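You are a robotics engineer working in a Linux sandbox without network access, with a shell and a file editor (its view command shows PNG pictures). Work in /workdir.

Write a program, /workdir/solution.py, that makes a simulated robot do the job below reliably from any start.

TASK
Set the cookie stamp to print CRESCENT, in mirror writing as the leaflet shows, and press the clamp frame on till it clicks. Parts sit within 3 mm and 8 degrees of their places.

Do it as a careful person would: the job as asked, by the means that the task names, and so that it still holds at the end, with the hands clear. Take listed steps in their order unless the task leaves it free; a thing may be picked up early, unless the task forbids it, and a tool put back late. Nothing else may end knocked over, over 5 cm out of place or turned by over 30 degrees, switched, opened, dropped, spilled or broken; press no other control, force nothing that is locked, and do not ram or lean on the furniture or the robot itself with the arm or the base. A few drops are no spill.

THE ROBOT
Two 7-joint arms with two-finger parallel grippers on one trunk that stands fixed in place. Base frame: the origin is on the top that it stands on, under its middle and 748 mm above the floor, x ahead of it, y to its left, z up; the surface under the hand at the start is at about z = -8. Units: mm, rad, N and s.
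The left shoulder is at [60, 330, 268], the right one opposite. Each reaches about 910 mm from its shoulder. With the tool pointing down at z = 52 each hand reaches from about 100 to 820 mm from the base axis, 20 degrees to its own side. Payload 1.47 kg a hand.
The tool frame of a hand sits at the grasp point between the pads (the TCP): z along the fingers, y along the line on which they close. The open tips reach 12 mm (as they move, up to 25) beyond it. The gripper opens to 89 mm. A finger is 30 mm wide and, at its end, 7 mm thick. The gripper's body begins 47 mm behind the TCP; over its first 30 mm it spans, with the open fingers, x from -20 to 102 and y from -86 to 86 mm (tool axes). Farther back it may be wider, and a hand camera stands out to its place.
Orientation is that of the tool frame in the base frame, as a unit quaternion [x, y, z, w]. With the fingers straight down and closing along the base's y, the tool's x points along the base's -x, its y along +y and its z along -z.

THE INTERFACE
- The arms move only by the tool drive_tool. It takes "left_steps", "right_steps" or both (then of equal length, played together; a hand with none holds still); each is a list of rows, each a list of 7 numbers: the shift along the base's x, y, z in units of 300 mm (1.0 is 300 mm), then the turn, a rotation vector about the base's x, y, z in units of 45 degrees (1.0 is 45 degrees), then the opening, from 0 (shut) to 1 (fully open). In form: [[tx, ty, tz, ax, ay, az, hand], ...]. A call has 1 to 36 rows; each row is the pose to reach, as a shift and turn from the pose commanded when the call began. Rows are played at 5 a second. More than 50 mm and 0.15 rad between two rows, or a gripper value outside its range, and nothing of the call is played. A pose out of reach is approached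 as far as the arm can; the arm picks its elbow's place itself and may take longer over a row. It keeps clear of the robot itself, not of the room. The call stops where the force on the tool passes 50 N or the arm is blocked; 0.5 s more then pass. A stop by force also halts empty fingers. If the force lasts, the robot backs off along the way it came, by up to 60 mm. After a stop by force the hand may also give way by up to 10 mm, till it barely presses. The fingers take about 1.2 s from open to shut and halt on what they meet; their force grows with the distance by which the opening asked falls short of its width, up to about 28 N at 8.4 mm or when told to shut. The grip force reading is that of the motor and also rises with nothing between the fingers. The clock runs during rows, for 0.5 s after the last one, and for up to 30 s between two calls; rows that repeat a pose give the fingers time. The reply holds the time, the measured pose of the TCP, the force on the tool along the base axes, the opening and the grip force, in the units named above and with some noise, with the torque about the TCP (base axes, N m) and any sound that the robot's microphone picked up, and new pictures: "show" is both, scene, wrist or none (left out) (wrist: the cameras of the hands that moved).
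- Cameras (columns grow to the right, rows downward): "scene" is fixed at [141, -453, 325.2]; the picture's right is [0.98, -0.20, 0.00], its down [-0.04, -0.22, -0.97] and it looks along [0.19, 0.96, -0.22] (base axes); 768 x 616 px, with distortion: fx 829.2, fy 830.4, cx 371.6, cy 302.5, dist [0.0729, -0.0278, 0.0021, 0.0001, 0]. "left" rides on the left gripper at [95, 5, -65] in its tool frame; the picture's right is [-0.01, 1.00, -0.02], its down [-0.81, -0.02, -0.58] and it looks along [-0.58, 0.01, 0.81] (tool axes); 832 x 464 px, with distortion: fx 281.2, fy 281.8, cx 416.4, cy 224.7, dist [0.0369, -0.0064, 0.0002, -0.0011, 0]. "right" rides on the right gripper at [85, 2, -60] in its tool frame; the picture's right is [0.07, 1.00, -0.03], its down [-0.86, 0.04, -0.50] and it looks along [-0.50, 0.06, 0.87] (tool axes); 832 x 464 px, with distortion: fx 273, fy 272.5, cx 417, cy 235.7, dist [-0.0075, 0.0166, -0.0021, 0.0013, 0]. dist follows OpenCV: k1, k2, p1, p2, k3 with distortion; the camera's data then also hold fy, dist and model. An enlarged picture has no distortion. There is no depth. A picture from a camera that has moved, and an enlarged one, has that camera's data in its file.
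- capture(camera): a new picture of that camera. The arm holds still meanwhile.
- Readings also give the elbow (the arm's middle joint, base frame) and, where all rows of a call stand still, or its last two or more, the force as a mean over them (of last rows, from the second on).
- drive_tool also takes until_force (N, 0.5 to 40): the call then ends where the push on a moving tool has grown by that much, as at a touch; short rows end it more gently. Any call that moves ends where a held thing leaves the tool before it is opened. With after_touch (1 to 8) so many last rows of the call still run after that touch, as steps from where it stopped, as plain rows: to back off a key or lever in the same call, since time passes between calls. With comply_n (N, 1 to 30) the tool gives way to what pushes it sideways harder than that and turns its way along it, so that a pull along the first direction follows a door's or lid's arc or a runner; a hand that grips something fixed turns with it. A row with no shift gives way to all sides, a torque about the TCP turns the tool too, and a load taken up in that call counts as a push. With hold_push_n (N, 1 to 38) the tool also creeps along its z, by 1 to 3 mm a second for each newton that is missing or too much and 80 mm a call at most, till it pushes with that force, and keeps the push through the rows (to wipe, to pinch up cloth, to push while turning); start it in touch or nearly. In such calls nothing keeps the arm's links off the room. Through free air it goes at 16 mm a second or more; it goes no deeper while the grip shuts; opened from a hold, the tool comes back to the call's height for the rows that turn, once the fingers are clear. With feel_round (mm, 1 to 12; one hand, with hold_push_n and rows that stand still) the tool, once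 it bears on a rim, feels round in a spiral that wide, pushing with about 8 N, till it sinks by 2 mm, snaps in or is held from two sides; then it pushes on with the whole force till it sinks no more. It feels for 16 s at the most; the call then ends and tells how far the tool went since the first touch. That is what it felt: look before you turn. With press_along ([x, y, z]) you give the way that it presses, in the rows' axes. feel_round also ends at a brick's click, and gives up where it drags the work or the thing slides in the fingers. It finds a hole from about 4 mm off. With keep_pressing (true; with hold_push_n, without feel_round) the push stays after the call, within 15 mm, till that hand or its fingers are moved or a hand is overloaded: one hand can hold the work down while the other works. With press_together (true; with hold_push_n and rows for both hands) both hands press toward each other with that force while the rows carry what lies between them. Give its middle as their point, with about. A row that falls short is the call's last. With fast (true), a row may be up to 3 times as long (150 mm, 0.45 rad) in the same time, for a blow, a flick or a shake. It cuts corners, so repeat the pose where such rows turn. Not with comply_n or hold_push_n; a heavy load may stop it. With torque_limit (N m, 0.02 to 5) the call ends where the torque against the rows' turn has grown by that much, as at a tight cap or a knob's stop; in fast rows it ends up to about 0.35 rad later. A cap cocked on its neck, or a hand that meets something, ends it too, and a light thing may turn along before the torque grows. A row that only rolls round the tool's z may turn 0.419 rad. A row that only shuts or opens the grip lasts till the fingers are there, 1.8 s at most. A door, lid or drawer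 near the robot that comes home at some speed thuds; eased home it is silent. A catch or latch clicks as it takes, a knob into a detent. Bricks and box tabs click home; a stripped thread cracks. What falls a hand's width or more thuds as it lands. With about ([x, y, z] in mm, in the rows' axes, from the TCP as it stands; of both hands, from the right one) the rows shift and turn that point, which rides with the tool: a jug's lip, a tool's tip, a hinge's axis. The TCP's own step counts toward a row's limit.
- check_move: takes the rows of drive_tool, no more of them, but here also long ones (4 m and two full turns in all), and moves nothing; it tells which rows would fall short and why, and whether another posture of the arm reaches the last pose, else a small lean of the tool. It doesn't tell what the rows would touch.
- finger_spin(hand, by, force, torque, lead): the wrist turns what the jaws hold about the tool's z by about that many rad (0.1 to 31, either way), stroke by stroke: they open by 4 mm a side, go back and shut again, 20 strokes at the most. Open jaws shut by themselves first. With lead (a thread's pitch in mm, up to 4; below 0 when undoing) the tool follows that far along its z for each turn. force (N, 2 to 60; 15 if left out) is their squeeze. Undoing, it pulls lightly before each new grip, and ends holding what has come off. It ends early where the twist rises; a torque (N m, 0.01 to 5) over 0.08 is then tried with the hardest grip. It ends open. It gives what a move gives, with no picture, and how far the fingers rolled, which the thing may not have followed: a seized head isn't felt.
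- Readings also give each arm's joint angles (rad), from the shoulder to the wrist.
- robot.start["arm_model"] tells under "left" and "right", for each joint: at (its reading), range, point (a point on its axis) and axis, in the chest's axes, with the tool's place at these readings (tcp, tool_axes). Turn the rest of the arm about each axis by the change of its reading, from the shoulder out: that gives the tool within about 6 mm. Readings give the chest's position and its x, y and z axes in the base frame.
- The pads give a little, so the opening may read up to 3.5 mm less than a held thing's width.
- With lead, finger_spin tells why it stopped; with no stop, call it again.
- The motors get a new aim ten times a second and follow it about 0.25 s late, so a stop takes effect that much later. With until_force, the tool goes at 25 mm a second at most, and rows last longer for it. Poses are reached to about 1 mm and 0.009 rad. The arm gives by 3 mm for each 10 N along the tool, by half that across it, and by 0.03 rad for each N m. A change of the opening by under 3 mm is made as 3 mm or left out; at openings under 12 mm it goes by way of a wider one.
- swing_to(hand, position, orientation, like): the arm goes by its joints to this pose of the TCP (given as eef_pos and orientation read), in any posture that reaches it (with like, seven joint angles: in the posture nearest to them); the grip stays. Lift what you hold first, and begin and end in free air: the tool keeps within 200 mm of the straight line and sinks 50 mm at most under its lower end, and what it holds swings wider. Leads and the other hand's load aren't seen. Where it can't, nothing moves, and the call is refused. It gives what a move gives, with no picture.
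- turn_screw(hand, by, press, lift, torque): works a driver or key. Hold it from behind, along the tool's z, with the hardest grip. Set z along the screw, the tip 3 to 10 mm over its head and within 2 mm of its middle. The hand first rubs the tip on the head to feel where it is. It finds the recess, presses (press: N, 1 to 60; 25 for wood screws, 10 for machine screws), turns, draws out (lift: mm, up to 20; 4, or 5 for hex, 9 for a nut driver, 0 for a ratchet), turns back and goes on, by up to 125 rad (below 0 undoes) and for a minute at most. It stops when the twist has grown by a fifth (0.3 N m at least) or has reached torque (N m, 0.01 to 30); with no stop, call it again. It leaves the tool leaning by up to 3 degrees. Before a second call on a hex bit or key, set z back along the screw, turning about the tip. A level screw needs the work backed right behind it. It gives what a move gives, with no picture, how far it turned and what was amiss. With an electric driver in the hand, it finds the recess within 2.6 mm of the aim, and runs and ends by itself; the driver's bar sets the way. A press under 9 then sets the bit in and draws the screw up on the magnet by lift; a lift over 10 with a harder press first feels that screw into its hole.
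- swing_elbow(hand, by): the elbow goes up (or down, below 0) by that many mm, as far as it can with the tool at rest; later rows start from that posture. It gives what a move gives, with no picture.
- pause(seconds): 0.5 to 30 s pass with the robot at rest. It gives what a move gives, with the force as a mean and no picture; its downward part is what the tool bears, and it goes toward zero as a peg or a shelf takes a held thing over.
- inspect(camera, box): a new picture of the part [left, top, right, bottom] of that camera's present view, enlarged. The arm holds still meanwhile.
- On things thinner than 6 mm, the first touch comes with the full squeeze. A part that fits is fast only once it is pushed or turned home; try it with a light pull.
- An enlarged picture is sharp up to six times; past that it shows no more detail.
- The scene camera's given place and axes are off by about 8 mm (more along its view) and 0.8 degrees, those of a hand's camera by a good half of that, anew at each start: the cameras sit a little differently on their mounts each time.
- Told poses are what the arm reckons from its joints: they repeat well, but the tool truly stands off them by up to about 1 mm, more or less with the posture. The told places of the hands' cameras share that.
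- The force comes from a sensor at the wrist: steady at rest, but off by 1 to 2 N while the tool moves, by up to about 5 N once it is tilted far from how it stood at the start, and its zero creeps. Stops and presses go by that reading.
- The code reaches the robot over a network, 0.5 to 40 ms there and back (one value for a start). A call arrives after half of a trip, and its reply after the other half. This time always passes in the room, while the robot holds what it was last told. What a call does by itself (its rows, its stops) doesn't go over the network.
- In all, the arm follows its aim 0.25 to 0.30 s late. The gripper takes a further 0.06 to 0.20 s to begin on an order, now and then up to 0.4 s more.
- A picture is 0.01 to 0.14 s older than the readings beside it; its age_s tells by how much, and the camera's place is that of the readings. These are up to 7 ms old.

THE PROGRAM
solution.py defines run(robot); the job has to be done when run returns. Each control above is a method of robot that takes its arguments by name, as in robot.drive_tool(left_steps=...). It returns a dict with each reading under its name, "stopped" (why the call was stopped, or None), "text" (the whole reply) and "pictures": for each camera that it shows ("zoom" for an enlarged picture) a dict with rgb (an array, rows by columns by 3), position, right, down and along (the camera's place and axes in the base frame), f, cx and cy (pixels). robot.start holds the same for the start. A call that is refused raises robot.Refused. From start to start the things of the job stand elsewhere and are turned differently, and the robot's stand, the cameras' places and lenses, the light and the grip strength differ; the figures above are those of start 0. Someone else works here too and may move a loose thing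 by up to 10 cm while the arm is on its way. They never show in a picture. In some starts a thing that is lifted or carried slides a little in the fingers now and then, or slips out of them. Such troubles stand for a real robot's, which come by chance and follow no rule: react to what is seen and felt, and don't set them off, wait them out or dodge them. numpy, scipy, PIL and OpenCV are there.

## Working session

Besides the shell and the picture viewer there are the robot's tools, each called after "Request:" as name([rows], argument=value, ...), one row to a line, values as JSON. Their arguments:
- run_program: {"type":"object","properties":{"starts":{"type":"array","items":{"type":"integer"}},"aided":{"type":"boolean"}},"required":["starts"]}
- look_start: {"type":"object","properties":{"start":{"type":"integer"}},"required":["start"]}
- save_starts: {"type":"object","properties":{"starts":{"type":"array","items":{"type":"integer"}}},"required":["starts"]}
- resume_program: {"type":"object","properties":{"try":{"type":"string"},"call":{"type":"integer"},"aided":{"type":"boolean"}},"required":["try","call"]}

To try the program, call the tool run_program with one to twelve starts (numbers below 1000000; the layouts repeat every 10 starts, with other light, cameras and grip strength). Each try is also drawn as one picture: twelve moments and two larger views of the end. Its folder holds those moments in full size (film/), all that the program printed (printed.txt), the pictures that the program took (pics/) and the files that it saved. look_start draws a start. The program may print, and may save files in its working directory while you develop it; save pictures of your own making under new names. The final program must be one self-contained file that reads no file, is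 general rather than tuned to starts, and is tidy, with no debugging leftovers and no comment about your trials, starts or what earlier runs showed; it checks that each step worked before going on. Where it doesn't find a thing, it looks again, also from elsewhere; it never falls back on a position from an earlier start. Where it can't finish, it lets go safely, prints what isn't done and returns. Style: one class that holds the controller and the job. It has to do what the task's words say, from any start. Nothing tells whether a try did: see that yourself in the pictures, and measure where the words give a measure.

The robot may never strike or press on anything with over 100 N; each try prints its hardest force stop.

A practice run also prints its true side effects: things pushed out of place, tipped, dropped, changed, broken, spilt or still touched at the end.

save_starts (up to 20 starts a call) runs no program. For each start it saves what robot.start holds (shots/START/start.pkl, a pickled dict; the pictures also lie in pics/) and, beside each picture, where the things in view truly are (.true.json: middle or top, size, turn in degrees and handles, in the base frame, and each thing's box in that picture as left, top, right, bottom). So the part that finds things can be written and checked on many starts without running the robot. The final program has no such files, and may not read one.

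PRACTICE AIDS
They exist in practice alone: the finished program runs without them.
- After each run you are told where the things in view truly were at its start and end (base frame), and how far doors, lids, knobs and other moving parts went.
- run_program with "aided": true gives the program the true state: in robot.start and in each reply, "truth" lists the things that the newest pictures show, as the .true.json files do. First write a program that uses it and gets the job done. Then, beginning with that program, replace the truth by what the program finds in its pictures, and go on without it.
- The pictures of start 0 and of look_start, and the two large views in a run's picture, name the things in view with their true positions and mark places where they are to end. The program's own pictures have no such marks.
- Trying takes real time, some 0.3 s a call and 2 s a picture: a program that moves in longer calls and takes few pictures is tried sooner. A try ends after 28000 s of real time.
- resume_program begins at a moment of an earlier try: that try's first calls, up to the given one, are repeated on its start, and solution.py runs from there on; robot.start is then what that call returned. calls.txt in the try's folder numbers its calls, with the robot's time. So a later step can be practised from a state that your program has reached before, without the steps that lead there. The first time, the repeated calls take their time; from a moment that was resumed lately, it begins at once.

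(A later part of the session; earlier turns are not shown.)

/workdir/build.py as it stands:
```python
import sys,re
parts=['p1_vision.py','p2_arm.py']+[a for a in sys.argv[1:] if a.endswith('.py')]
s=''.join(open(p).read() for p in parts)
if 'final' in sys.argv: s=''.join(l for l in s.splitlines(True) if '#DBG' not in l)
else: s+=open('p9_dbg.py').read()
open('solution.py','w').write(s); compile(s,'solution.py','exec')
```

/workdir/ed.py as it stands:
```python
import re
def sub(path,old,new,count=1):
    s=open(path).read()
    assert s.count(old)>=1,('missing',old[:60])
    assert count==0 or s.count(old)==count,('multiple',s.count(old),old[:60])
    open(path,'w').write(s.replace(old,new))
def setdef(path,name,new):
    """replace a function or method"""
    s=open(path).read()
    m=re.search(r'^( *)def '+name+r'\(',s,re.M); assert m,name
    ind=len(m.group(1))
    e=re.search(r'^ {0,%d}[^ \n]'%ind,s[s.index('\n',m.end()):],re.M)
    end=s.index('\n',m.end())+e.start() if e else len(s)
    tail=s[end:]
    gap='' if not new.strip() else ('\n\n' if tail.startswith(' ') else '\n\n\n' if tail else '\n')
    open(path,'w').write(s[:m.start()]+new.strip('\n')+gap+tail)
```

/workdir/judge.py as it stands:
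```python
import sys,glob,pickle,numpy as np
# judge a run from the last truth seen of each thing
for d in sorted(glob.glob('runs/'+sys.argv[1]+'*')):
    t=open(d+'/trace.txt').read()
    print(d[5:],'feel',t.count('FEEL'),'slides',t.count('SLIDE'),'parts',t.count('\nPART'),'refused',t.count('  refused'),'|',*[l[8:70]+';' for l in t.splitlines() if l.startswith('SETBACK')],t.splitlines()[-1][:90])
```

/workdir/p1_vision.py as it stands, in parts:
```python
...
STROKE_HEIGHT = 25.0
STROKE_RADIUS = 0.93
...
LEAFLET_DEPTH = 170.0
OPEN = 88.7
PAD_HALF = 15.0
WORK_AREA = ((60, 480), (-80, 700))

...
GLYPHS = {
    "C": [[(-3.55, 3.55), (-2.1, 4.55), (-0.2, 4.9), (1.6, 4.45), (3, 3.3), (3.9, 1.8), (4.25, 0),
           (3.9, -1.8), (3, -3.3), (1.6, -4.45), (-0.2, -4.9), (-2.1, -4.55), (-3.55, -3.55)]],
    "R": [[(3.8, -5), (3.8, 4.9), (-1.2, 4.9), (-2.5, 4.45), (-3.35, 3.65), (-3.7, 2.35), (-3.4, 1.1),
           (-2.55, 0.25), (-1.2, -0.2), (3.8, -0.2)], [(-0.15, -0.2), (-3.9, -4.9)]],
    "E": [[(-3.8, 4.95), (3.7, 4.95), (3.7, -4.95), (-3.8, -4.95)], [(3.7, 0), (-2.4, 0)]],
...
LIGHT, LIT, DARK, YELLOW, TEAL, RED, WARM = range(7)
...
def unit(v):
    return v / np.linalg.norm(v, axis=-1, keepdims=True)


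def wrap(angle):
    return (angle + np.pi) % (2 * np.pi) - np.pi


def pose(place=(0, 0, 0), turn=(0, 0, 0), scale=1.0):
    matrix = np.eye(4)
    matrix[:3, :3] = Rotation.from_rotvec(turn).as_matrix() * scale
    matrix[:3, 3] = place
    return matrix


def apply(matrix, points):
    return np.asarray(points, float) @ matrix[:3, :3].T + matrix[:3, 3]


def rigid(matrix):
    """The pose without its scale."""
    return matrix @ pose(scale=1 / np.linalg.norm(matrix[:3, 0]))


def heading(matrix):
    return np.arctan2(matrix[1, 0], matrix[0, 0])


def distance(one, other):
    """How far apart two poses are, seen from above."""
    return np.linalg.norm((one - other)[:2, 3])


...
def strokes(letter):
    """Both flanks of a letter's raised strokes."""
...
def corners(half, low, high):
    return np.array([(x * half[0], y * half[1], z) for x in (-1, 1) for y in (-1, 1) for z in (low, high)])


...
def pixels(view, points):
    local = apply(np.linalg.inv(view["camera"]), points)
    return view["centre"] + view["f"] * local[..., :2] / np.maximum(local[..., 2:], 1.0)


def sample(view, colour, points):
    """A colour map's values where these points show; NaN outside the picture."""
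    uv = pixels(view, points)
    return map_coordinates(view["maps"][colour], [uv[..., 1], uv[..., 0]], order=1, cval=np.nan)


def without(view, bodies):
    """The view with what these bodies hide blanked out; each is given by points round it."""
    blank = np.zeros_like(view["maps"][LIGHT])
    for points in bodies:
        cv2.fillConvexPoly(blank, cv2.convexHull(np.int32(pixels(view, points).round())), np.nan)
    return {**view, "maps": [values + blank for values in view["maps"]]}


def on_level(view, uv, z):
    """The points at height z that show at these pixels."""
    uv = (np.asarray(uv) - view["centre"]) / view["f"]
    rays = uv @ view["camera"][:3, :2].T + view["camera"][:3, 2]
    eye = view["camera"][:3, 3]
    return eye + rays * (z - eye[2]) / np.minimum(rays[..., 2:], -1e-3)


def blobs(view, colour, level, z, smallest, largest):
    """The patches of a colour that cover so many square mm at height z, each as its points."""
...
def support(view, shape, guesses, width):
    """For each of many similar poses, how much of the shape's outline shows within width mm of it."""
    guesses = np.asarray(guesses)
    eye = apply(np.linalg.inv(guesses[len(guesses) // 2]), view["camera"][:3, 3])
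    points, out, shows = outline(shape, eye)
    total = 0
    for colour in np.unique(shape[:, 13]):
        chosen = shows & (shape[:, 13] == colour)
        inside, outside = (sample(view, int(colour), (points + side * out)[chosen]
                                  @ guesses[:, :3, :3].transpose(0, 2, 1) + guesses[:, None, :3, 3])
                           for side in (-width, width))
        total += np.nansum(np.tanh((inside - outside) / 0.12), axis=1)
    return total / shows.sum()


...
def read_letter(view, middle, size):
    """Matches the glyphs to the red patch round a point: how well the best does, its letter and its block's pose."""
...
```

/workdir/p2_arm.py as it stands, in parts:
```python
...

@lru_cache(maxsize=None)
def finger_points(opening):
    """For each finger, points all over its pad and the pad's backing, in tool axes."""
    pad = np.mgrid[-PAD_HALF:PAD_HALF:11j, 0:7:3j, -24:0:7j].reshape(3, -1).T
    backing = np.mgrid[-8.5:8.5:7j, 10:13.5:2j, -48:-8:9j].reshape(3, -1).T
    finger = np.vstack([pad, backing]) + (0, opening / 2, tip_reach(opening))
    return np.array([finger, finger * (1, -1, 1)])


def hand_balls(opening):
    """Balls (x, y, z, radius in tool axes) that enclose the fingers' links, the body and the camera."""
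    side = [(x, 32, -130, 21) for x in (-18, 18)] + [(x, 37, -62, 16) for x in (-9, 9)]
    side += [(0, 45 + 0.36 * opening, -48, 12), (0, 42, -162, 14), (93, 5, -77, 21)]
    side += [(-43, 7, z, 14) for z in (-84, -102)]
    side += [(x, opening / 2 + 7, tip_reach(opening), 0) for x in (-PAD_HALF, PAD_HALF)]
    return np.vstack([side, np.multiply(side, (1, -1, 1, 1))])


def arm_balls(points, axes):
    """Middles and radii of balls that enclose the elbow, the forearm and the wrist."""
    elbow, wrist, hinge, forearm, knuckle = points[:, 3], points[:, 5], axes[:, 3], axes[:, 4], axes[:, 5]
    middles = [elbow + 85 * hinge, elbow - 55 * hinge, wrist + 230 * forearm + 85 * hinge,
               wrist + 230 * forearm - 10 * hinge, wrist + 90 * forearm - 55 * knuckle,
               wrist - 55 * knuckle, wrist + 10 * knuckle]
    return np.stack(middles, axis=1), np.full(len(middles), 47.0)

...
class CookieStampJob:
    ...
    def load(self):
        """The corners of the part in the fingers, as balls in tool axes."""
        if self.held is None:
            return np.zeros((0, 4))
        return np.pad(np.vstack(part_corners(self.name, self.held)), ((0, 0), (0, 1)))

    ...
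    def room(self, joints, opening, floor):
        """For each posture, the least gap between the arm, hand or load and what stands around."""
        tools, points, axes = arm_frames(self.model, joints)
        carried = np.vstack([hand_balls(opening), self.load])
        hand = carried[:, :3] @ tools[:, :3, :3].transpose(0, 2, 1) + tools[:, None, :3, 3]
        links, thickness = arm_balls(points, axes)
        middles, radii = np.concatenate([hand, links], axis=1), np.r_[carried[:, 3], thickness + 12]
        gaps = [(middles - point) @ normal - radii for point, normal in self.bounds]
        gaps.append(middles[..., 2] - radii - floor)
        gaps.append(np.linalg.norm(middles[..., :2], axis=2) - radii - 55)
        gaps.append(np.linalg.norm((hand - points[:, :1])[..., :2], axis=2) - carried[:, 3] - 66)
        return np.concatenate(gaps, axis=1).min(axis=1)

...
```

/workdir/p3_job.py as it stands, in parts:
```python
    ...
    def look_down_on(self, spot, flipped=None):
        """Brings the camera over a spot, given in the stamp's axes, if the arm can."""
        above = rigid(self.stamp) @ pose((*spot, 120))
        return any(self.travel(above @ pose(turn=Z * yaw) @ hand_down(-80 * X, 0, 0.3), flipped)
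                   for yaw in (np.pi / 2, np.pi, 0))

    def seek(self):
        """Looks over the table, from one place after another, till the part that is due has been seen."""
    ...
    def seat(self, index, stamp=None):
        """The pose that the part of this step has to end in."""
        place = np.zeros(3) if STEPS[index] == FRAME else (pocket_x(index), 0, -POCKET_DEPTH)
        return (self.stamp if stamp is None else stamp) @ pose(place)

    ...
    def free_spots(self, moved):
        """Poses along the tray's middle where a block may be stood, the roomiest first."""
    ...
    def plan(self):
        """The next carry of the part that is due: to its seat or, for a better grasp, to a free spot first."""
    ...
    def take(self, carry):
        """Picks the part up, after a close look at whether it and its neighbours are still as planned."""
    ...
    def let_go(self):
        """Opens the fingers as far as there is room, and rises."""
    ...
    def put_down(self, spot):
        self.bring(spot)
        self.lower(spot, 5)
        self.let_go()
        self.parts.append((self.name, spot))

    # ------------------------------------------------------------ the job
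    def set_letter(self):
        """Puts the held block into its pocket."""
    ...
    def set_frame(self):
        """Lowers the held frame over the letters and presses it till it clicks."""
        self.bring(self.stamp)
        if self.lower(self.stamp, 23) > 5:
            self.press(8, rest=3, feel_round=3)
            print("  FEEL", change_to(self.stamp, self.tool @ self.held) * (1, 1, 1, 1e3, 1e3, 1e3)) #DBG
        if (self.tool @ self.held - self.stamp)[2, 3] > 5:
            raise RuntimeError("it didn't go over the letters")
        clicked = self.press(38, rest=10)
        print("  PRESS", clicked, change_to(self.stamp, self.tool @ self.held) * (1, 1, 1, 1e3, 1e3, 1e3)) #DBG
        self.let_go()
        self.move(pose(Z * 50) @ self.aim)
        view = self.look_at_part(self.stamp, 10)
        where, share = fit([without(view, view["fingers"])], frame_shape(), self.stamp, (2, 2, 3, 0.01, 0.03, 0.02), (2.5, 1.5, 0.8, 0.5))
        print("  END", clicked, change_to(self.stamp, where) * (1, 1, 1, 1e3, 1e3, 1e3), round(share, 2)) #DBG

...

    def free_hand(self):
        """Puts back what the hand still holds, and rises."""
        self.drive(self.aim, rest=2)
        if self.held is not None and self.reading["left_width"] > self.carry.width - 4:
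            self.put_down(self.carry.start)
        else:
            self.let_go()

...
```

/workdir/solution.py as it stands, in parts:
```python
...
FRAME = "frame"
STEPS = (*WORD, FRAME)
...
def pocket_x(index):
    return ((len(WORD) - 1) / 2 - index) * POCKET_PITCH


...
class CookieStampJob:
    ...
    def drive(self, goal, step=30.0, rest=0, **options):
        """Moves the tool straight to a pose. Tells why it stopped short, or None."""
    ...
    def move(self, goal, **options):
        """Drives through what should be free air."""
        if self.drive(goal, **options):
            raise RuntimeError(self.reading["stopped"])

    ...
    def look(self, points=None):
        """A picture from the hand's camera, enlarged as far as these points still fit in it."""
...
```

```bash
cd /workdir && cat > t30.py <<'E'
import numpy as np, solution as M, dev, cv2
V=dev.load('014_start203',M,[7,8,9,10])
for v in V:
    e=v['e']; size=e['size']; floor=e['stamp'][2,3]-43*size+4.1*size
    print('pic',v['i'],'max red',v['maps'][M.RED].max())
    for level in (0.1,.2,.3,.5,.8):
        out=[]
        for p in M.blobs(v,M.RED,level,floor+25*size,3,300):
            s,l,w=M.read_letter(v,p.mean(axis=0),size)
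            out.append((l,round(float(s),2),int(p.mean(0)[1]),round(float(np.ptp(p,axis=0).max()),1),len(p)))
        print(level,out)
v=V[3]; print(v['rgb'][150:175:2,432:470:4].reshape(-1,3)[::7])
cv2.imwrite('v/m.png',np.clip(v['maps'][M.RED]*255+64,0,255).astype(np.uint8))
E
python3 t30.py
```

```text
pic 7 max red 0.55989075
0.1 [('T', 0.46, 202, 4.7, 24), ('T', 0.34, 163, 5.2, 27), ('T', 0.36, 167, 5.9, 31), ('A', 0.49, 379, 6.0, 47), ('T', 0.54, 497, 8.0, 33), ('T', 0.47, 329, 5.6, 15), ('L', 0.32, 551, 3.5, 13), ('T', 0.54, 546, 10.3, 54)]
0.2 [('T', 0.46, 202, 3.9, 16), ('T', 0.34, 163, 3.9, 20), ('T', 0.37, 167, 3.9, 18), ('A', 0.48, 379, 6.0, 27), ('T', 0.57, 497, 5.4, 21), ('T', 0.49, 544, 6.0, 20), ('T', 0.56, 548, 4.1, 13)]
0.3 [('T', 0.36, 163, 2.6, 12)]
0.5 []
0.8 []
pic 8 max red 0.78268003
0.1 [('C', 0.83, 412, 10.9, 328), ('A', 0.81, 378, 10.1, 366), ('E', 0.81, 498, 12.7, 527), ('R', 0.91, 547, 12.0, 630), ('C', 0.83, 463, 10.8, 334)]
0.2 [('C', 0.82, 412, 10.9, 274), ('A', 0.79, 378, 9.8, 324), ('E', 0.78, 498, 12.4, 475), ('R', 0.9, 547, 12.0, 576), ('C', 0.82, 463, 10.8, 291)]
0.3 [('C', 0.81, 412, 10.5, 229), ('A', 0.79, 378, 9.8, 271), ('E', 0.77, 498, 12.1, 424), ('R', 0.9, 547, 11.7, 526), ('C', 0.83, 463, 10.8, 257)]
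0.5 [('T', 0.41, 379, 3.5, 45), ('E', 0.76, 498, 12.0, 301), ('T', 0.47, 375, 3.4, 35), ('R', 0.7, 546, 11.0, 345), ('T', 0.54, 462, 6.4, 50), ('T', 0.54, 463, 6.3, 62)]
0.8 []
pic 9 max red 0.72351146
0.1 [('T', 0.77, 203, 10.5, 319), ('N', 0.87, 164, 12.1, 573), ('L', 0.69, 290, 11.1, 240), ('S', 0.86, 229, 10.8, 424)]
0.2 [('T', 0.74, 203, 10.5, 279), ('N', 0.87, 164, 11.8, 532), ('L', 0.7, 290, 10.5, 204), ('S', 0.86, 229, 10.8, 371)]
0.3 [('T', 0.75, 203, 9.9, 246), ('N', 0.87, 164, 11.8, 483), ('L', 0.68, 290, 10.5, 161), ('S', 0.85, 229, 10.5, 312)]
0.5 [('T', 0.71, 203, 9.3, 136), ('N', 0.87, 164, 11.2, 361), ('T', 0.4, 225, 4.3, 44), ('A', 0.39, 233, 5.0, 62)]
0.8 []
pic 10 max red 0.6786634
0.1 [('L', 0.73, 290, 10.9, 239), ('S', 0.88, 229, 11.2, 426), ('C', 0.84, 412, 11.0, 328), ('A', 0.82, 378, 10.0, 389), ('E', 0.71, 330, 11.4, 384), ('C', 0.84, 463, 11.0, 353)]
0.2 [('L', 0.71, 290, 10.6, 204), ('S', 0.88, 229, 11.2, 374), ('C', 0.84, 412, 10.7, 285), ('A', 0.82, 378, 10.0, 347), ('E', 0.7, 330, 11.2, 333), ('C', 0.84, 463, 10.9, 305)]
0.3 [('L', 0.69, 290, 10.3, 165), ('S', 0.88, 229, 10.6, 316), ('C', 0.83, 412, 10.4, 230), ('A', 0.81, 378, 9.7, 300), ('E', 0.65, 330, 10.8, 272), ('C', 0.82, 463, 10.6, 266)]
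0.5 [('T', 0.37, 225, 3.7, 37), ('A', 0.39, 233, 5.0, 60), ('A', 0.78, 378, 8.8, 152), ('T', 0.42, 463, 8.3, 84), ('T', 0.53, 463, 6.6, 65)]
0.8 []
[[ 70  41  38]
 [ 62  39  36]
 [ 66  41  37]
 [106 123 114]
 [ 61  46  40]
 [105 127 116]
 [111 137 125]
 [111 136 125]
 [106 130 120]
 [ 56  46  41]
 [ 63  41  36]
 [ 55  36  31]
 [ 52  49  41]
 [114 140 128]
 [ 77  74  65]
 [121 151 139]
 [120 149 137]
 [119 146 133]
 [118 146 134]]
```

View /workdir/v/m.png

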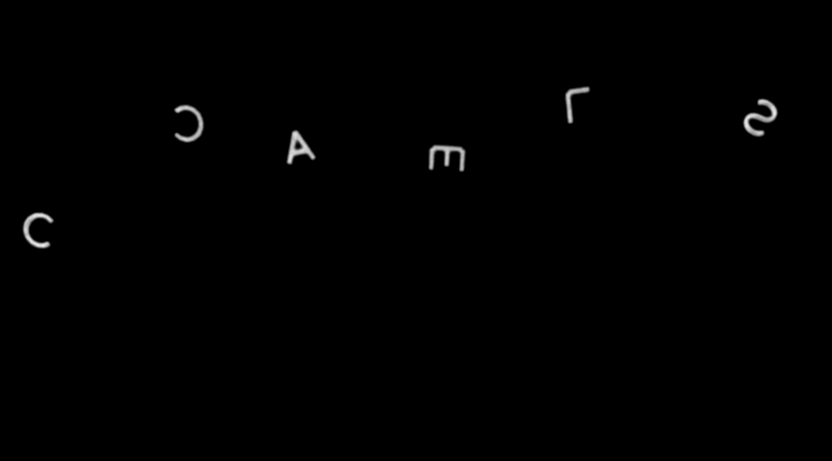

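```bash
cd /workdir && cat > t31.py <<'E'
import os; os.environ['OMP_NUM_THREADS']='1'
import numpy as np, solution as M, dev, cv2, glob, sys, pickle, time
from multiprocessing import Pool
def one(d):
    rows=[]
    for v in dev.load(d[5:],M,['seek','take']):
        e=v['e']; size=e['size']; floor=e['stamp'][2,3]-43*size+4.1*size
        if 'goal' in e['loc']: continue
        t0=time.time()
        patches=[p for level in LEVELS for p in M.blobs(v,M.RED,level,floor+25*size,12,130) if 6<np.ptp(p,axis=0).max()<19]
        reads=[]
        for s,l,w in sorted((M.read_letter(v,p.mean(axis=0),size) for p in patches),key=lambda m:-m[0]):
            if all(M.distance(w,o[2])>10 for o in reads): reads.append((s,l,w))
        dt=time.time()-t0
        fing=M.apply(e['tool'],M.finger_points(e['width']))
        vv=M.without(v,fing)
        used=set()
        for t in e['truth'] or []:
            if not(t['name'].startswith('letter') and 'block' in t['name']): continue
            L=t['name'][7].upper(); top=np.r_[t['centre'][:2],t['foot_top_z'][1]]
            pts=top+M.corners((7,7),0,0)
            seated=t['foot_top_z'][0]>floor+10
            pos=M.on_level(v,M.pixels(v,top),floor+25*size)
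            near=[i for i,r in enumerate(reads) if np.linalg.norm(r[2][:2,3]-pos[:2])<9]
            used|=set(near)
            if seated: continue
            vis=np.isfinite(M.sample(vv,M.RED,pts)).all()
            ppm=v['f']/np.linalg.norm(top-v['camera'][:3,3])
            if near:
                s,l,w=reads[near[0]]
                fold=2 if L in 'NS' else 1
                rows.append((d[5:],v['i'],L,l,s,np.degrees(M.wrap(fold*(M.heading(w)-np.radians(t['yaw'])))/fold),vis,ppm,dt))
            elif vis: rows.append((d[5:],v['i'],L,'-',0,0,vis,ppm,dt))
        for i,(s,l,w) in enumerate(reads):
            if i not in used and all((w[:3,3]-p)@n>0 for p,n in e['bounds']): rows.append((d[5:],v['i'],'?',l,s,0,True,0,dt))
    return rows
LEVELS=eval(sys.argv[1])
if __name__=='__main__':
    R=sum(Pool(2).map(one,sorted(glob.glob('runs/01[34]_*'))),[])
    pickle.dump(R,open('R.pkl','wb'))
    good=[r for r in R if r[2]==r[3] and abs(r[5])<15]
    for lo,hi in((0,1),(1,1.5),(1.5,2.2),(2.2,4),(4,99)):
        g=[r[4] for r in good if r[6] and lo<r[7]<=hi]; al=[r for r in R if r[6] and lo<r[7]<=hi]
        if g: print('ppm',lo,hi,'n',len(al),'right',len(g),'missed',sum(r[3]=='-' for r in al),'score pct',np.percentile(g,[0,1,5,25,50]).round(2),'yaw',np.percentile([abs(r[5]) for r in good if r[6] and lo<r[7]<=hi],[50,95,100]).round(1))
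    bad=sorted([r for r in R if r[3]!='-' and r not in good],key=lambda r:-r[4])
    for r in bad[:16]: print(r[:4],round(r[4],2),round(r[5]),r[6],round(r[7],1))
    print('missed',[(r[:3],round(r[7],1)) for r in R if r[3]=='-' and r[7]>1.5][:20]); print('time',np.mean([r[8] for r in R]))
E
time python3 t31.py "(0.3,0.5,0.8)"
```

```text
ppm 0 1 n 35 right 18 missed 10 score pct [0.71 0.71 0.71 0.77 0.8 ] yaw [ 2.   7.5 10. ]
ppm 1 1.5 n 260 right 170 missed 72 score pct [0.49 0.56 0.63 0.77 0.82] yaw [ 2.  7. 14.]
ppm 1.5 2.2 n 120 right 120 missed 0 score pct [0.71 0.73 0.81 0.87 0.91] yaw [2. 4. 5.]
ppm 2.2 4 n 388 right 386 missed 1 score pct [0.65 0.7  0.78 0.87 0.91] yaw [ 1.  4. 12.]
ppm 4 99 n 368 right 368 missed 0 score pct [0.85 0.88 0.9  0.92 0.94] yaw [1. 3. 6.]
('014_start206', 7, 'L', 'T') 0.73 165 True 1.3
('013_start106', 65, 'L', 'T') 0.72 175 True 1.0
('013_start107', 9, 'E', 'L') 0.72 -1 False 2.2
('013_start104', 91, '?', 'A') 0.71 0 True 0
('013_start108', 7, 'C', 'L') 0.69 25 True 0.9
('013_start106', 7, 'C', 'L') 0.69 34 True 1.1
('013_start112', 11, 'C', 'L') 0.68 84 False 5.5
('014_start205', 70, '?', 'T') 0.68 0 True 0
('013_start106', 61, '?', 'A') 0.66 0 True 0
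('013_start101', 62, 'A', 'A') 0.65 117 True 1.1
('014_start206', 57, 'L', 'T') 0.65 160 True 1.3
('014_start209', 23, 'L', 'T') 0.65 179 False 5.3
('013_start106', 71, '?', 'T') 0.65 0 True 0
('014_start208', 7, 'E', 'T') 0.65 -3 True 1.2
('013_start104', 72, '?', 'A') 0.65 0 True 0
('013_start104', 9, 'C', 'C') 0.64 -17 True 2.4
missed [(('013_start104', 9, 'L'), np.float64(2.3))]
time 0.17440455526560225
real	0m37.780s
user	1m7.858s
sys	0m2.392s
```

```bash
cd /workdir && python3 - <<'E'
from ed import *
setdef('p1_vision.py','read_letter','''
@lru_cache(maxsize=None)
def template(letter):
    """A grid over a block's top, and how much of the letter's ink each point has."""
    grid = np.mgrid[-6:6.1:0.6, -6.6:6.7:0.6].reshape(2, -1).T
    to_stroke = np.linalg.norm(grid[:, None] - strokes(letter)[:, :2], axis=2).min(axis=1)
    return np.c_[grid, np.full(len(grid), STROKE_HEIGHT)], 1 / (1 + (to_stroke / STROKE_RADIUS) ** 4)


def read_letter(view, middle, size):
    """Matches the glyphs to the red patch round a point. Gives the best score, its letter and its block's pose."""
    turns = np.array([pose(middle, Z * yaw, size) for yaw in np.radians(np.arange(0, 360, 6))])
    nudges = np.array([pose((x, y, 0), Z * yaw / 15) for x, y, yaw in product((-0.5, 0, 0.5), repeat=3)])
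    readings = []
    for letter in GLYPHS:
        grid, ink = template(letter)
        poses = turns @ pose(-np.average(grid, axis=0, weights=ink))
        for kept in (3, 1):
            red = sample(view, RED, apply_each(poses, grid))
            red = np.fmax(red, FLOOR) + 1e-6 * ink[::-1]
            scores = unit(red - red.mean(axis=1, keepdims=True)) @ unit(ink - ink.mean())
            readings.append((scores.max(), letter, poses[scores.argmax()]))
            poses = np.vstack([where @ nudges for where in poses[np.argsort(-scores)[:kept]]])
    return max(readings, key=lambda reading: reading[0])
''')
sub('p1_vision.py','''def rigid(matrix):''','''def apply_each(matrices, points):
    return points @ matrices[:, :3, :3].transpose(0, 2, 1) + matrices[:, None, :3, 3]


def rigid(matrix):''')
sub('p1_vision.py','''        inside, outside = (sample(view, int(colour), (points + side * out)[chosen]
                                  @ guesses[:, :3, :3].transpose(0, 2, 1) + guesses[:, None, :3, 3])
''','''        inside, outside = (sample(view, int(colour), apply_each(guesses, (points + side * out)[chosen]))
''')
sub('p2_arm.py','carried[:, :3] @ tools[:, :3, :3].transpose(0, 2, 1) + tools[:, None, :3, 3]','apply_each(tools, carried[:, :3])')
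sub('p1_vision.py','OPEN = 88.7\n','OPEN = 88.7\nimport os; FLOOR=float(os.environ.get("FLOOR",0))\n')
E
python3 build.py p3_job.py; for f in 0 -0.25; do FLOOR=$f python3 t31.py "(0.08,0.3,0.55)"; done
```

```text
ppm 0 1 n 35 right 28 missed 4 score pct [0.6  0.65 0.79 0.82 0.85] yaw [1.1 6.  7.9]
ppm 1 1.5 n 260 right 219 missed 31 score pct [0.6  0.62 0.69 0.81 0.86] yaw [ 1.   5.  12.1]
ppm 1.5 2.2 n 120 right 120 missed 0 score pct [0.84 0.84 0.86 0.9  0.93] yaw [1.  3.1 4.1]
ppm 2.2 4 n 388 right 388 missed 0 score pct [0.78 0.81 0.84 0.91 0.93] yaw [ 1.   3.1 11.1]
ppm 4 99 n 368 right 368 missed 0 score pct [0.89 0.9  0.91 0.93 0.95] yaw [0.9 2.1 6.1]
('013_start112', 11, 'C', 'L') 0.75 90 False 5.5
('013_start104', 91, '?', 'A') 0.73 0 True 0
('014_start206', 65, '?', 'A') 0.73 0 True 0
('014_start206', 61, '?', 'T') 0.72 0 True 0
('013_start107', 9, 'E', 'L') 0.72 -2 False 2.2
('014_start202', 7, '?', 'T') 0.71 0 True 0
('014_start209', 18, 'S', 'A') 0.71 -76 False 7.0
('014_start217', 38, 'N', 'A') 0.71 -22 False 4.6
('014_start206', 7, '?', 'A') 0.71 0 True 0
('014_start206', 57, '?', 'A') 0.71 0 True 0
('013_start100', 7, '?', 'T') 0.71 0 True 0
('014_start201', 29, 'E', 'L') 0.71 77 False 5.4
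('014_start202', 7, '?', 'A') 0.71 0 True 0
('013_start109', 6, '?', 'T') 0.7 0 True 0
('014_start202', 7, '?', 'T') 0.7 0 True 0
('014_start206', 69, '?', 'L') 0.7 0 True 0
missed []
time 1.9806651523529706
ppm 0 1 n 35 right 29 missed 4 score pct [0.6  0.65 0.78 0.82 0.86] yaw [1.1 4.1 7.9]
ppm 1 1.5 n 260 right 223 missed 31 score pct [0.65 0.73 0.78 0.84 0.88] yaw [1.  4.  8.1]
ppm 1.5 2.2 n 120 right 120 missed 0 score pct [0.87 0.87 0.89 0.92 0.94] yaw [1.  3.  4.1]
ppm 2.2 4 n 388 right 388 missed 0 score pct [0.87 0.89 0.91 0.93 0.94] yaw [1.  3.1 5.1]
ppm 4 99 n 368 right 368 missed 0 score pct [0.9  0.92 0.93 0.95 0.96] yaw [0.9 2.1 6.1]
('013_start112', 11, 'C', 'L') 0.77 90 False 5.5
('014_start206', 65, '?', 'A') 0.73 0 True 0
('014_start209', 18, 'S', 'A') 0.72 -76 False 7.0
('014_start206', 61, '?', 'T') 0.72 0 True 0
('014_start202', 7, '?', 'T') 0.71 0 True 0
('013_start106', 9, 'N', 'A') 0.71 19 False 2.5
('014_start206', 7, '?', 'A') 0.71 0 True 0
('014_start206', 57, '?', 'A') 0.71 0 True 0
('014_start204', 64, '?', 'A') 0.71 0 True 0
('014_start201', 29, 'E', 'L') 0.71 77 False 5.4
('014_start202', 7, '?', 'A') 0.71 0 True 0
('014_start202', 7, '?', 'T') 0.7 0 True 0
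('013_start100', 10, 'C', 'L') 0.7 101 False 2.3
('013_start101', 19, 'L', 'T') 0.7 -174 False 5.3
('014_start206', 69, '?', 'L') 0.7 0 True 0
('014_start206', 69, '?', 'L') 0.69 0 True 0
missed []
time 1.9073808111289625
```

```bash
cd /workdir && FLOOR=-0.25 python3 t31.py "(0.2,0.4,0.7)"; FLOOR=-0.4 python3 t31.py "(0.15,0.45)"
```

```text
ppm 0 1 n 35 right 29 missed 6 score pct [0.77 0.77 0.79 0.83 0.85] yaw [2.  4.6 6. ]
ppm 1 1.5 n 260 right 205 missed 47 score pct [0.7  0.76 0.78 0.83 0.88] yaw [1.  3.7 9.1]
ppm 1.5 2.2 n 120 right 120 missed 0 score pct [0.86 0.87 0.89 0.92 0.94] yaw [0.9 2.1 4.1]
ppm 2.2 4 n 388 right 388 missed 0 score pct [0.87 0.9  0.91 0.93 0.94] yaw [1.  3.1 5.1]
ppm 4 99 n 368 right 368 missed 0 score pct [0.9  0.92 0.93 0.95 0.96] yaw [0.9 2.1 6.1]
('013_start112', 11, 'C', 'L') 0.77 90 False 5.5
('014_start209', 18, 'S', 'A') 0.72 -76 False 7.0
('013_start106', 9, 'N', 'A') 0.72 19 False 2.5
('014_start201', 29, 'E', 'L') 0.71 77 False 5.4
('013_start101', 19, 'L', 'T') 0.7 -174 False 5.3
('013_start100', 10, 'C', 'L') 0.7 101 False 2.3
('013_start112', 7, '?', 'A') 0.7 0 True 0
('014_start209', 23, 'L', 'T') 0.69 -175 False 5.3
('013_start107', 9, 'E', 'L') 0.69 -2 False 2.2
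('013_start104', 91, '?', 'A') 0.69 0 True 0
('013_start103', 49, 'T', 'A') 0.68 -61 False 5.0
('014_start215', 61, '?', 'A') 0.68 0 True 0
('013_start112', 10, 'E', 'T') 0.67 -88 False 2.2
('014_start204', 19, 'L', 'T') 0.67 178 False 5.0
('014_start201', 19, 'L', 'T') 0.67 -174 False 5.1
('013_start104', 10, 'E', 'T') 0.66 176 False 2.2
missed []
time 0.322036147810692
ppm 0 1 n 35 right 29 missed 6 score pct [0.76 0.77 0.78 0.82 0.86] yaw [ 2.   7.1 10.1]
ppm 1 1.5 n 260 right 210 missed 44 score pct [0.63 0.76 0.77 0.84 0.88] yaw [ 1.   4.  10.1]
ppm 1.5 2.2 n 120 right 120 missed 0 score pct [0.87 0.87 0.89 0.92 0.94] yaw [0.9 3.1 4.1]
ppm 2.2 4 n 388 right 388 missed 0 score pct [0.9  0.91 0.92 0.93 0.94] yaw [1.  3.1 5.1]
ppm 4 99 n 368 right 368 missed 0 score pct [0.9  0.92 0.92 0.94 0.96] yaw [0.9 2.1 6.1]
('013_start112', 11, 'C', 'L') 0.77 90 False 5.5
('013_start106', 61, '?', 'L') 0.73 0 True 0
('014_start209', 18, 'S', 'A') 0.71 -78 False 7.0
('014_start201', 29, 'E', 'L') 0.71 77 False 5.4
('013_start101', 19, 'L', 'T') 0.7 -174 False 5.3
('013_start106', 9, 'N', 'A') 0.69 17 False 2.5
('013_start112', 10, 'E', 'T') 0.69 -86 False 2.2
('014_start217', 38, 'N', 'A') 0.69 -20 False 4.6
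('014_start203', 7, 'A', 'A') 0.68 -123 True 1.4
('013_start103', 49, 'T', 'A') 0.68 -61 False 5.0
('013_start100', 10, 'C', 'L') 0.67 101 False 2.3
('014_start206', 65, '?', 'A') 0.67 0 True 0
('014_start209', 23, 'L', 'T') 0.67 -171 False 5.3
('014_start206', 65, '?', 'T') 0.67 0 True 0
('014_start206', 57, '?', 'A') 0.66 0 True 0
('014_start206', 7, '?', 'L') 0.66 0 True 0
missed []
time 0.36172008527620403
```

```bash
cd /workdir && grep -ho "'heard': [^,}]*" runs/01[234]*/trace.txt | sort | uniq -c; grep -ho "{'[a-z ]*':" runs/01[234]*/trace.txt | sort | uniq -c; grep -ho "stopped in row [0-9]* (left hand): [a-z ,]*" runs/01[234]*/trace.txt | sed 's/row [0-9]*//' | sort | uniq -c; python3 judge.py 01[34] | cut -c1-200; grep -h -B3 -A7 "PRESS" runs/014_start204/trace.txt | cut -c1-200
```

```text
     26 'heard': 'snap'
     26 {'heard':
     81 {'stops so far':
     95 {'the left tool went since the first touch':
     92 stopped in  (left hand): it sank and bears again, or is held from two sides 
      6 stopped in  (left hand): the force on the tool changed by as much as was asked
    285 stopped in  (left hand): the force on the tool changed by as much as was asked 
013_start100 feel 2 slides 0 parts 12 refused 0 | RESULT 9 setbacks 0 t 449.7
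013_start101 feel 3 slides 0 parts 10 refused 0 | RESULT 9 setbacks 0 t 421.5
013_start102 feel 1 slides 0 parts 11 refused 0 | RESULT 9 setbacks 0 t 405.1
013_start103 feel 3 slides 0 parts 12 refused 0 | S it is no longer where it was seen; RESULT 9 setbacks 1 t 432.7
013_start104 feel 5 slides 0 parts 13 refused 4 | frame the fingers didn't get it square; RESULT 9 setbacks 1 t 566.9
013_start105 feel 2 slides 0 parts 12 refused 0 | E stopped (left hand): the force on the tool passed its limit ; RESULT 9 setbacks 1 t 412.0
013_start106 feel 6 slides 0 parts 11 refused 0 | RESULT 9 setbacks 0 t 463.5
013_start107 feel 2 slides 3 parts 12 refused 6 | frame it wasn't found; RESULT 8 setbacks 6 t 525.3
013_start108 feel 5 slides 1 parts 12 refused 0 | R the fingers didn't get it square; RESULT 9 setbacks 1 t 443.1
013_start109 feel 5 slides 0 parts 11 refused 0 | RESULT 9 setbacks 0 t 424.1
013_start112 feel 2 slides 0 parts 10 refused 2 | RESULT 9 setbacks 0 t 387.0
013_start113 feel 4 slides 2 parts 11 refused 0 | RESULT 9 setbacks 0 t 421.9
014_start200 feel 3 slides 1 parts 12 refused 0 | RESULT 9 setbacks 0 t 411.1
014_start201 feel 3 slides 1 parts 10 refused 0 | RESULT 9 setbacks 0 t 376.6
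014_start202 feel 2 slides 0 parts 11 refused 0 | RESULT 9 setbacks 0 t 416.2
014_start203 feel 1 slides 2 parts 7 refused 0 | R stopped in row 16 (left hand): the force on the tool changed; R stopped in row 17 (left hand): the force on the tool changed; R stopped in row 17 (le
014_start204 feel 3 slides 1 parts 12 refused 1 | frame the fingers didn't get it square; RESULT 9 setbacks 1 t 462.6
014_start205 feel 5 slides 0 parts 11 refused 1 | RESULT 9 setbacks 0 t 468.8
014_start206 feel 2 slides 1 parts 11 refused 0 | RESULT 9 setbacks 0 t 451.5
014_start207 feel 4 slides 0 parts 14 refused 6 | frame it is no longer where it was seen; RESULT 9 setbacks 1 t 479.0
014_start208 feel 3 slides 0 parts 11 refused 0 | RESULT 9 setbacks 0 t 415.0
014_start209 feel 4 slides 1 parts 12 refused 0 | RESULT 9 setbacks 0 t 524.5
014_start215 feel 3 slides 0 parts 11 refused 1 | RESULT 9 setbacks 0 t 489.0
014_start217 feel 3 slides 1 parts 13 refused 5 | RESULT 9 setbacks 0 t 480.1
    454.2 drive [225.7 417.1  56.2] err [ 0.1 -0.   3.4] F [0.5, -0.5, 0.5] w 37.5 stopped in row 26 (left hand): the force on the tool changed by as much as was asked 
  LOWER [ 0.1  -0.04  0.93 -1.46  0.99 -2.05]
    456.9 drive [226.3 417.7  52.4] err [ 0.6  0.6 -3.8] F [-10.0, -7.2, 41.6] w 37.5  {'heard': 'snap'}
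  PRESS True [ 0.38  0.49 -2.87 -2.58 12.24 -2.05]
    459.4 drive [226.3 417.6  52.6] err [ 0.  -0.1  0.2] F [0.1, -0.3, -0.1] w 46.5  
    460.6 drive [225.7 417.4  86.3] err [-0.6 -0.3 -8.4] F [0.5, -0.1, -0.4] w 46.5  
    461.6 drive [225.5 417.5 135.7] err [-0.8 -0.2 -9. ] F [0.4, -0.4, -0.5] w 46.5  
    pic 71 set_frame
  END True [  0.41  -0.46  -1.65 -11.47  -8.5    2.29] 0.65
RESULT 9 setbacks 1 t 462.6
```

```bash
cd /workdir && python3 - <<'E'
from ed import *
setdef('p3_job.py','check_seated','''
    def is_seated(self):
        """Whether the part that is due shows in its seat, from here or else from higher up."""
        spots = [(pocket_x(min(self.done, 4)), y) for y in (0, 50)]
        return self.shows_seated() or any(self.look_down_on(spot) and self.shows_seated() for spot in spots)
''')
sub('p3_job.py','''        self.let_go()
        self.check_seated()
''','''        self.let_go()
''')
sub('p3_job.py','''        self.move(pose(Z * 50) @ self.aim)
        self.check_seated()
''','''        self.drive(pose(Z * 50) @ self.aim)
''')
setdef('p3_job.py','set_part','''
    def advance(self):
        """Carries the part that is due to its seat, or to a spot for a better grasp. Tells whether it is seated."""
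        self.seek()
        carry = self.plan()
        print("PART", self.name, carry.start[:3, 3], "to", carry.end[:3, 3], "cost %.1f" % carry.cost, "grasp", carry.grasp[:3, 3], heading(carry.grasp).round(2), round(carry.opening, 1), carry.posture) #DBG
        self.take(carry)
        if distance(carry.end, self.seat(self.done)) > 1:
            self.put_down(carry.end)
            return False
        if self.name == FRAME:
            self.set_frame()
        else:
            self.set_letter()
        if not self.shows_seated():
            raise RuntimeError("it doesn't show in its seat")
        return True

    def set_part(self):
        """Brings the part that is due to its seat, starting over after a setback."""
        self.setbacks = 0
        for _ in range(ATTEMPTS):
            try:
                if (self.setbacks and self.recover()) or self.advance():
                    return
            except (RuntimeError, self.robot.Refused) as trouble:
                print(f"Setback with {self.name}: {trouble}")
                self.look() #DBG
                self.setbacks += 1
        raise RuntimeError(f"{self.name} couldn't be put in its place")
''')
setdef('p3_job.py','is_seated','')
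setdef('p3_job.py','free_hand','''
    def recover(self):
        """Frees the hand after a setback. Tells whether the part that is due is in its seat after all."""
        self.drive(self.aim, rest=2)
        if self.holding:
            spots = [self.carry.start] + self.free_spots(self.carry.start) * (self.setbacks > 1)
            self.put_down(spots[self.random.integers(len(spots))])
            return False
        self.let_go()
        over_seat = distance(self.tool, self.seat(self.done)) < 40
        return over_seat and any(self.look_down_on((0, y)) and self.shows_seated() for y in (0, 50))
''')
sub('p3_job.py','''            print(f"Not done: {', '.join([*STEPS[self.done:], 'the click'])} ({trouble}).")
''','''            print(f"Not done: {', '.join([*STEPS[self.done:], 'click'])} ({trouble}).")
''')
sub('p3_job.py','''step=4, until_force=5)
        self.let_go()
''','''step=4, until_force=5)
        if self.stamp is not None:
            self.let_go()
''')
E
python3 build.py p3_job.py; cp solution.py sol_dbg.py; sed -i 's/self.press(CLICK_FORCE, rest=10)/self.press(3, rest=3)/' solution.py; grep -n "self.press(" solution.py
```

```text
1051:            self.press(8, rest=3, feel_round=3)
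1115:        self.press(3, rest=3)
1130:                self.press(CLICK_FORCE, rest=15)
```

Request:
run_program(starts=[203,301], aided=true)

```text
start 203: the program ran to its end; ended at 447 s after 338 calls; force stops 1, the hardest at 90 N; side effects: the hand isn't clear of stamp e2; picture: runs/015_start203/film.png
truly, at the start (base frame, mm): letter c block middle [358.0, 462.0, 8.0], turned 79.0 degrees; letter r block middle [356.0, 547.0, 8.0], turned -73.0 degrees; letter e block middle [384.0, 330.0, 8.0], turned -1.0 degrees; letter s block middle [401.0, 227.0, 8.0], turned -119.0 degrees; letter c block middle [393.0, 413.0, 8.0], turned -92.0 degrees; letter e block middle [380.0, 500.0, 8.0], turned -109.0 degrees; letter n block middle [409.0, 161.0, 8.0], turned 117.0 degrees; letter t block middle [424.0, 202.0, 8.0], turned -129.0 degrees; clamp frame middle [245.0, 161.0, -3.0], turned -102.0 degrees; star die middle [362.0, -31.0, 5.0], turned -130.0 degrees; hand wheel middle [283.0, 23.0, 1.0], turned -91.0 degrees; crescent die middle [404.0, -118.0, 5.0], turned -28.0 degrees; letter a block middle [387.0, 378.0, 8.0], turned -77.0 degrees; stamp block middle [267.0, 369.0, 16.0], turned -84.0 degrees; nose collar middle [254.0, -102.0, 2.0], turned -112.0 degrees; letter l block middle [402.0, 287.0, 8.0], turned 100.0 degrees
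truly, at the end (base frame, mm): letter c block middle [267.0, 378.0, 41.0], turned -84.0 degrees; letter r block middle [272.0, 325.0, 41.0], turned -85.0 degrees; letter e block middle [270.0, 343.0, 41.0], turned -84.0 degrees; letter s block middle [268.0, 361.0, 41.0], turned -84.0 degrees; letter c block middle [274.0, 308.0, 41.0], turned -85.0 degrees; letter e block middle [265.0, 396.0, 41.0], turned -84.0 degrees; letter n block middle [263.0, 414.0, 41.0], turned 96.0 degrees; letter t block middle [262.0, 431.0, 41.0], turned -84.0 degrees; clamp frame middle [267.0, 369.0, 41.0], turned -85.0 degrees; stamp block middle [267.0, 369.0, 16.0], turned -84.0 degrees; letter a block middle [386.0, 378.0, 8.0], turned -77.0 degrees; letter tray middle [390.0, 355.0, -5.0], turned -80.0 degrees; letter l block middle [402.0, 287.0, 8.0], turned 100.0 degrees; leaflet middle [581.0, 327.0, 134.0], turned -83.0 degrees; hand wheel middle [283.0, 23.0, 1.0], turned -91.0 degrees; press barrel middle [391.0, -258.0, 47.0], turned -37.0 degrees
RESULT 9 True t 446.7

start 301: the program ran to its end; ended at 404 s after 312 calls; force stops 0; side effects: the hand isn't clear of stamp s3; picture: runs/015_start301/film.png
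truly, at the start (base frame, mm): letter c block middle [437.0, 236.0, 7.0], turned 21.0 degrees; letter r block middle [433.0, 137.0, 7.0], turned 136.0 degrees; letter e block middle [438.0, 432.0, 7.0], turned -177.0 degrees; letter s block middle [426.0, 399.0, 7.0], turned -156.0 degrees; letter c block middle [407.0, 72.0, 7.0], turned 177.0 degrees; letter e block middle [417.0, 371.0, 7.0], turned 70.0 degrees; letter n block middle [436.0, 305.0, 7.0], turned -66.0 degrees; letter t block middle [415.0, 112.0, 7.0], turned 30.0 degrees; clamp frame middle [224.0, 122.0, -3.0], turned -68.0 degrees; letter l block middle [424.0, 191.0, 7.0], turned 90.0 degrees; star die middle [346.0, 5.0, 6.0], turned -105.0 degrees; leaflet middle [600.0, 365.0, 119.0], turned -96.0 degrees; letter tray middle [425.0, 254.0, -4.0], turned -90.0 degrees; letter a block middle [425.0, 274.0, 7.0], turned -87.0 degrees; stamp block middle [294.0, 351.0, 14.0], turned -90.0 degrees; hand wheel middle [246.0, -11.0, 1.0], turned -99.0 degrees
truly, at the end (base frame, mm): letter c block middle [294.0, 295.0, 37.0], turned -90.0 degrees; letter r block middle [295.0, 311.0, 37.0], turned -90.0 degrees; letter e block middle [295.0, 376.0, 37.0], turned -90.0 degrees; letter s block middle [295.0, 343.0, 37.0], turned 90.0 degrees; letter c block middle [295.0, 360.0, 37.0], turned -91.0 degrees; letter e block middle [295.0, 327.0, 37.0], turned -90.0 degrees; letter n block middle [295.0, 392.0, 37.0], turned -90.0 degrees; letter t block middle [295.0, 408.0, 37.0], turned -90.0 degrees; clamp frame middle [294.0, 351.0, 37.0], turned -90.0 degrees; stamp block middle [294.0, 351.0, 14.0], turned -90.0 degrees; letter a block middle [425.0, 274.0, 7.0], turned -87.0 degrees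; letter tray middle [425.0, 254.0, -4.0], turned -90.0 degrees; letter l block middle [424.0, 191.0, 7.0], turned 90.0 degrees; leaflet middle [600.0, 365.0, 119.0], turned -96.0 degrees; star die middle [346.0, 5.0, 6.0], turned -105.0 degrees; press barrel middle [270.0, -317.0, 41.0], turned -101.0 degrees
RESULT 9 True t 404.1
```

```bash
cd /workdir && for s in 203 301; do grep -B5 -A30 "PRESS" runs/015_start$s/trace.txt | cut -c1-260; tail -8 runs/015_start$s/calls.txt | cut -c1-300; done
```

```text
    405.7 drive [266.8 369.9 101.1] err [0.5 0.2 0. ] F [-0.5, 0.4, 0.4] w 41.6  
    407.2 drive [266.4 369.6  84.7] err [ 0.1 -0.1  0.3] F [-0.3, 0.3, 0.8] w 41.6  
    413.1 drive [267.2 370.   61.5] err [0.9 0.3 3. ] F [-0.6, 0.1, 2.5] w 41.6 stopped in row 26 (left hand): the force on the tool changed by as much as was asked 
  LOWER [ 0.93  0.35  0.51 -0.71 -1.77 -2.86]
    414.4 drive [267.2 370.   61.5] err [0. 0. 0.] F [-0.5, -0.2, 2.4] w 41.6  
  PRESS False [ 0.98  0.33  0.51 -0.71 -1.77 -2.86]
    415.5 drive [267.2 370.   61.5] err [0. 0. 0.] F [0.0, 0.2, 1.2] w 50.8  
    416.8 drive [267.  369.7 100.8] err [-0.2 -0.3 -0.1] F [-0.2, -0.1, 0.6] w 50.8  
    417.8 drive [266.6 369.6 150.3] err [-0.6 -0.4 -0.6] F [-0.2, 0.6, 0.9] w 50.8  
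    pic 62 shows_seated
  END False [  0.79   0.64   0.86   8.68 -11.13  -1.14] 0.85
  check [('frame', array([ 0.79,  0.64, -0.  ]))]
    423.0 swing [-1.49 -0.4   1.06  2.64 -2.63 -0.76 -2.31] off 0.07 [266.1 368.9 100.8] err [ 0.1 -0.1 -0.1] F [0.2, 0.1, 1.1] w 50.8  
    424.3 drive [266.1 368.9 100.8] err [ 0.1 -0.1 -0.1] F [0.2, 0.1, 1.0] w 21.6  
    426.1 drive [266.6 369.2  77.3] err [0.6 0.2 0. ] F [-0.1, 0.3, 1.1] w 21.6  
    427.8 drive [266.4 368.9  73.9] err [ 0.4 -0.1  5.6] F [-0.3, 0.1, 1.7] w 21.6 stopped in row 6 (left hand): the force on the tool changed by as much as was asked 
    431.0 drive [268.3 369.4  74. ] err [1.9 0.5 0.1] F [-1.1, 0.0, 5.0] w 22.0 stopped in row 14 (left hand): the force on the tool passed its limit at 90 N (the readings are from after the stop) {'stops so far': '1, the hardest at 90 N'}
    433.3 drive [268.7 369.3 154.1] err [ 0.4 -0.1  0.1] F [-0.3, 0.2, 0.8] w 22.4  {'stops so far': '1, the hardest at 90 N'}
    437.5 swing [-1.49 -0.39  1.06  2.64 -2.63 -0.76  0.83] off 0.01 [266.8 368.7 101. ] err [ 0.8 -0.3  0.1] F [-0.4, 0.4, 1.2] w 22.4  {'stops so far': '1, the hardest at 90 N'}
    438.3 drive [266.7 368.8 101.1] err [ 0.7 -0.2  0.2] F [-0.4, 0.4, 1.3] w 22.4  {'stops so far': '1, the hardest at 90 N'}
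    440.0 drive [266.2 368.8  77.4] err [ 0.2 -0.2  0.1] F [-0.4, 0.2, 0.8] w 22.4  {'stops so far': '1, the hardest at 90 N'}
    441.9 drive [266.9 368.9  74. ] err [ 0.9 -0.1  5.7] F [-0.6, 0.6, 2.1] w 22.4 stopped in row 7 (left hand): the force on the tool changed by as much as was asked {'stops so far': '1, the hardest at 90 N'}
    445.6 drive [268.4 369.1  72.4] err [ 1.5  0.2 -1.6] F [-5.8, -1.6, 38.5] w 21.1  {'heard': 'snap', 'stops so far': '1, the hardest at 90 N'}
    446.7 drive [266.1 368.9  89.7] err [ -2.3  -0.2 -62.7] F [-0.4, 0.4, 1.0] w 19.2 stopped in row 3 (left hand): the held thing left the tool {'stops so far': '1, the hardest at 90 N'}
The stamp is set to CRESCENT and the frame has clicked on.
RESULT 9 True t 446.7
331 431.0 s drive_tool
332 433.3 s drive_tool
333 437.5 s swing_to
334 438.3 s drive_tool
335 440.0 s drive_tool
336 441.9 s drive_tool
337 445.6 s drive_tool
338 446.7 s drive_tool
    376.1 drive [294.1 350.4  97.1] err [-0.1 -0.3 -0.3] F [0.2, -0.3, -0.4] w 38.0  
    377.7 drive [294.4 350.6  81.3] err [ 0.2 -0.1  0.1] F [0.1, -0.1, -0.3] w 38.0  
    383.4 drive [294.4 350.7  58.7] err [ 0.2 -0.   3.4] F [-0.4, -0.5, 1.3] w 38.0 stopped in row 26 (left hand): the force on the tool changed by as much as was asked 
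  LOWER [ 0.2  -0.03  0.89 -3.28 -0.89 -1.45]
    384.7 drive [294.5 350.7  58.6] err [ 0.1  0.  -0.1] F [-1.3, -0.6, 4.1] w 38.0  
  PRESS False [ 0.32 -0.12  0.79 -3.28 -0.89 -1.45]
    386.1 drive [294.5 350.7  58.7] err [0.  0.  0.1] F [-0.1, -0.2, 0.1] w 46.8  
    387.3 drive [294.4 350.4  96.9] err [-0.1 -0.3 -0.4] F [0.0, -0.1, -0.1] w 46.8  
    388.2 drive [294.3 350.1 147.2] err [-0.2 -0.6 -0.1] F [0.0, -0.2, -0.1] w 46.8  
    pic 58 shows_seated
  END False [-0.03  0.44  0.07  5.47 -1.91 -4.63] 0.9
  check [('frame', array([-0.03,  0.44, -0.  ]))]
    393.6 swing [-1.62 -0.39  1.29  2.56 -2.59 -0.77 -2.34] off 0.04 [294.1 351.4  97.1] err [-0.4  0.2 -0.2] F [0.1, 0.0, 0.1] w 46.8  
    394.8 drive [294.7 350.4  97.1] err [ 0.2 -0.8 -0.2] F [0.2, 0.0, 0.2] w 20.8  
    396.5 drive [294.8 351.1  74.2] err [ 0.3 -0.1 -0. ] F [0.0, 0.0, -0.1] w 20.8  
    398.5 drive [295.1 351.3  69.3] err [0.6 0.1 4.1] F [-0.3, -0.2, 0.9] w 20.8 stopped in row 7 (left hand): the force on the tool changed by as much as was asked 
    403.1 drive [297.3 351.4  66.7] err [ 2.2  0.1 -2.6] F [-3.5, -2.6, 34.3] w 27.2  {'heard': 'snap'}
    404.1 drive [294.5 351.   81.3] err [ -2.8  -0.4 -65.4] F [-0.1, 0.0, 0.1] w 21.6 stopped in row 3 (left hand): the held thing left the tool 
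The stamp is set to CRESCENT and the frame has clicked on.
RESULT 9 True t 404.1
305 389.2 s pause
306 389.2 s inspect
307 393.6 s swing_to
308 394.8 s drive_tool
309 396.5 s drive_tool
310 398.5 s drive_tool
311 403.1 s drive_tool
312 404.1 s drive_tool
```

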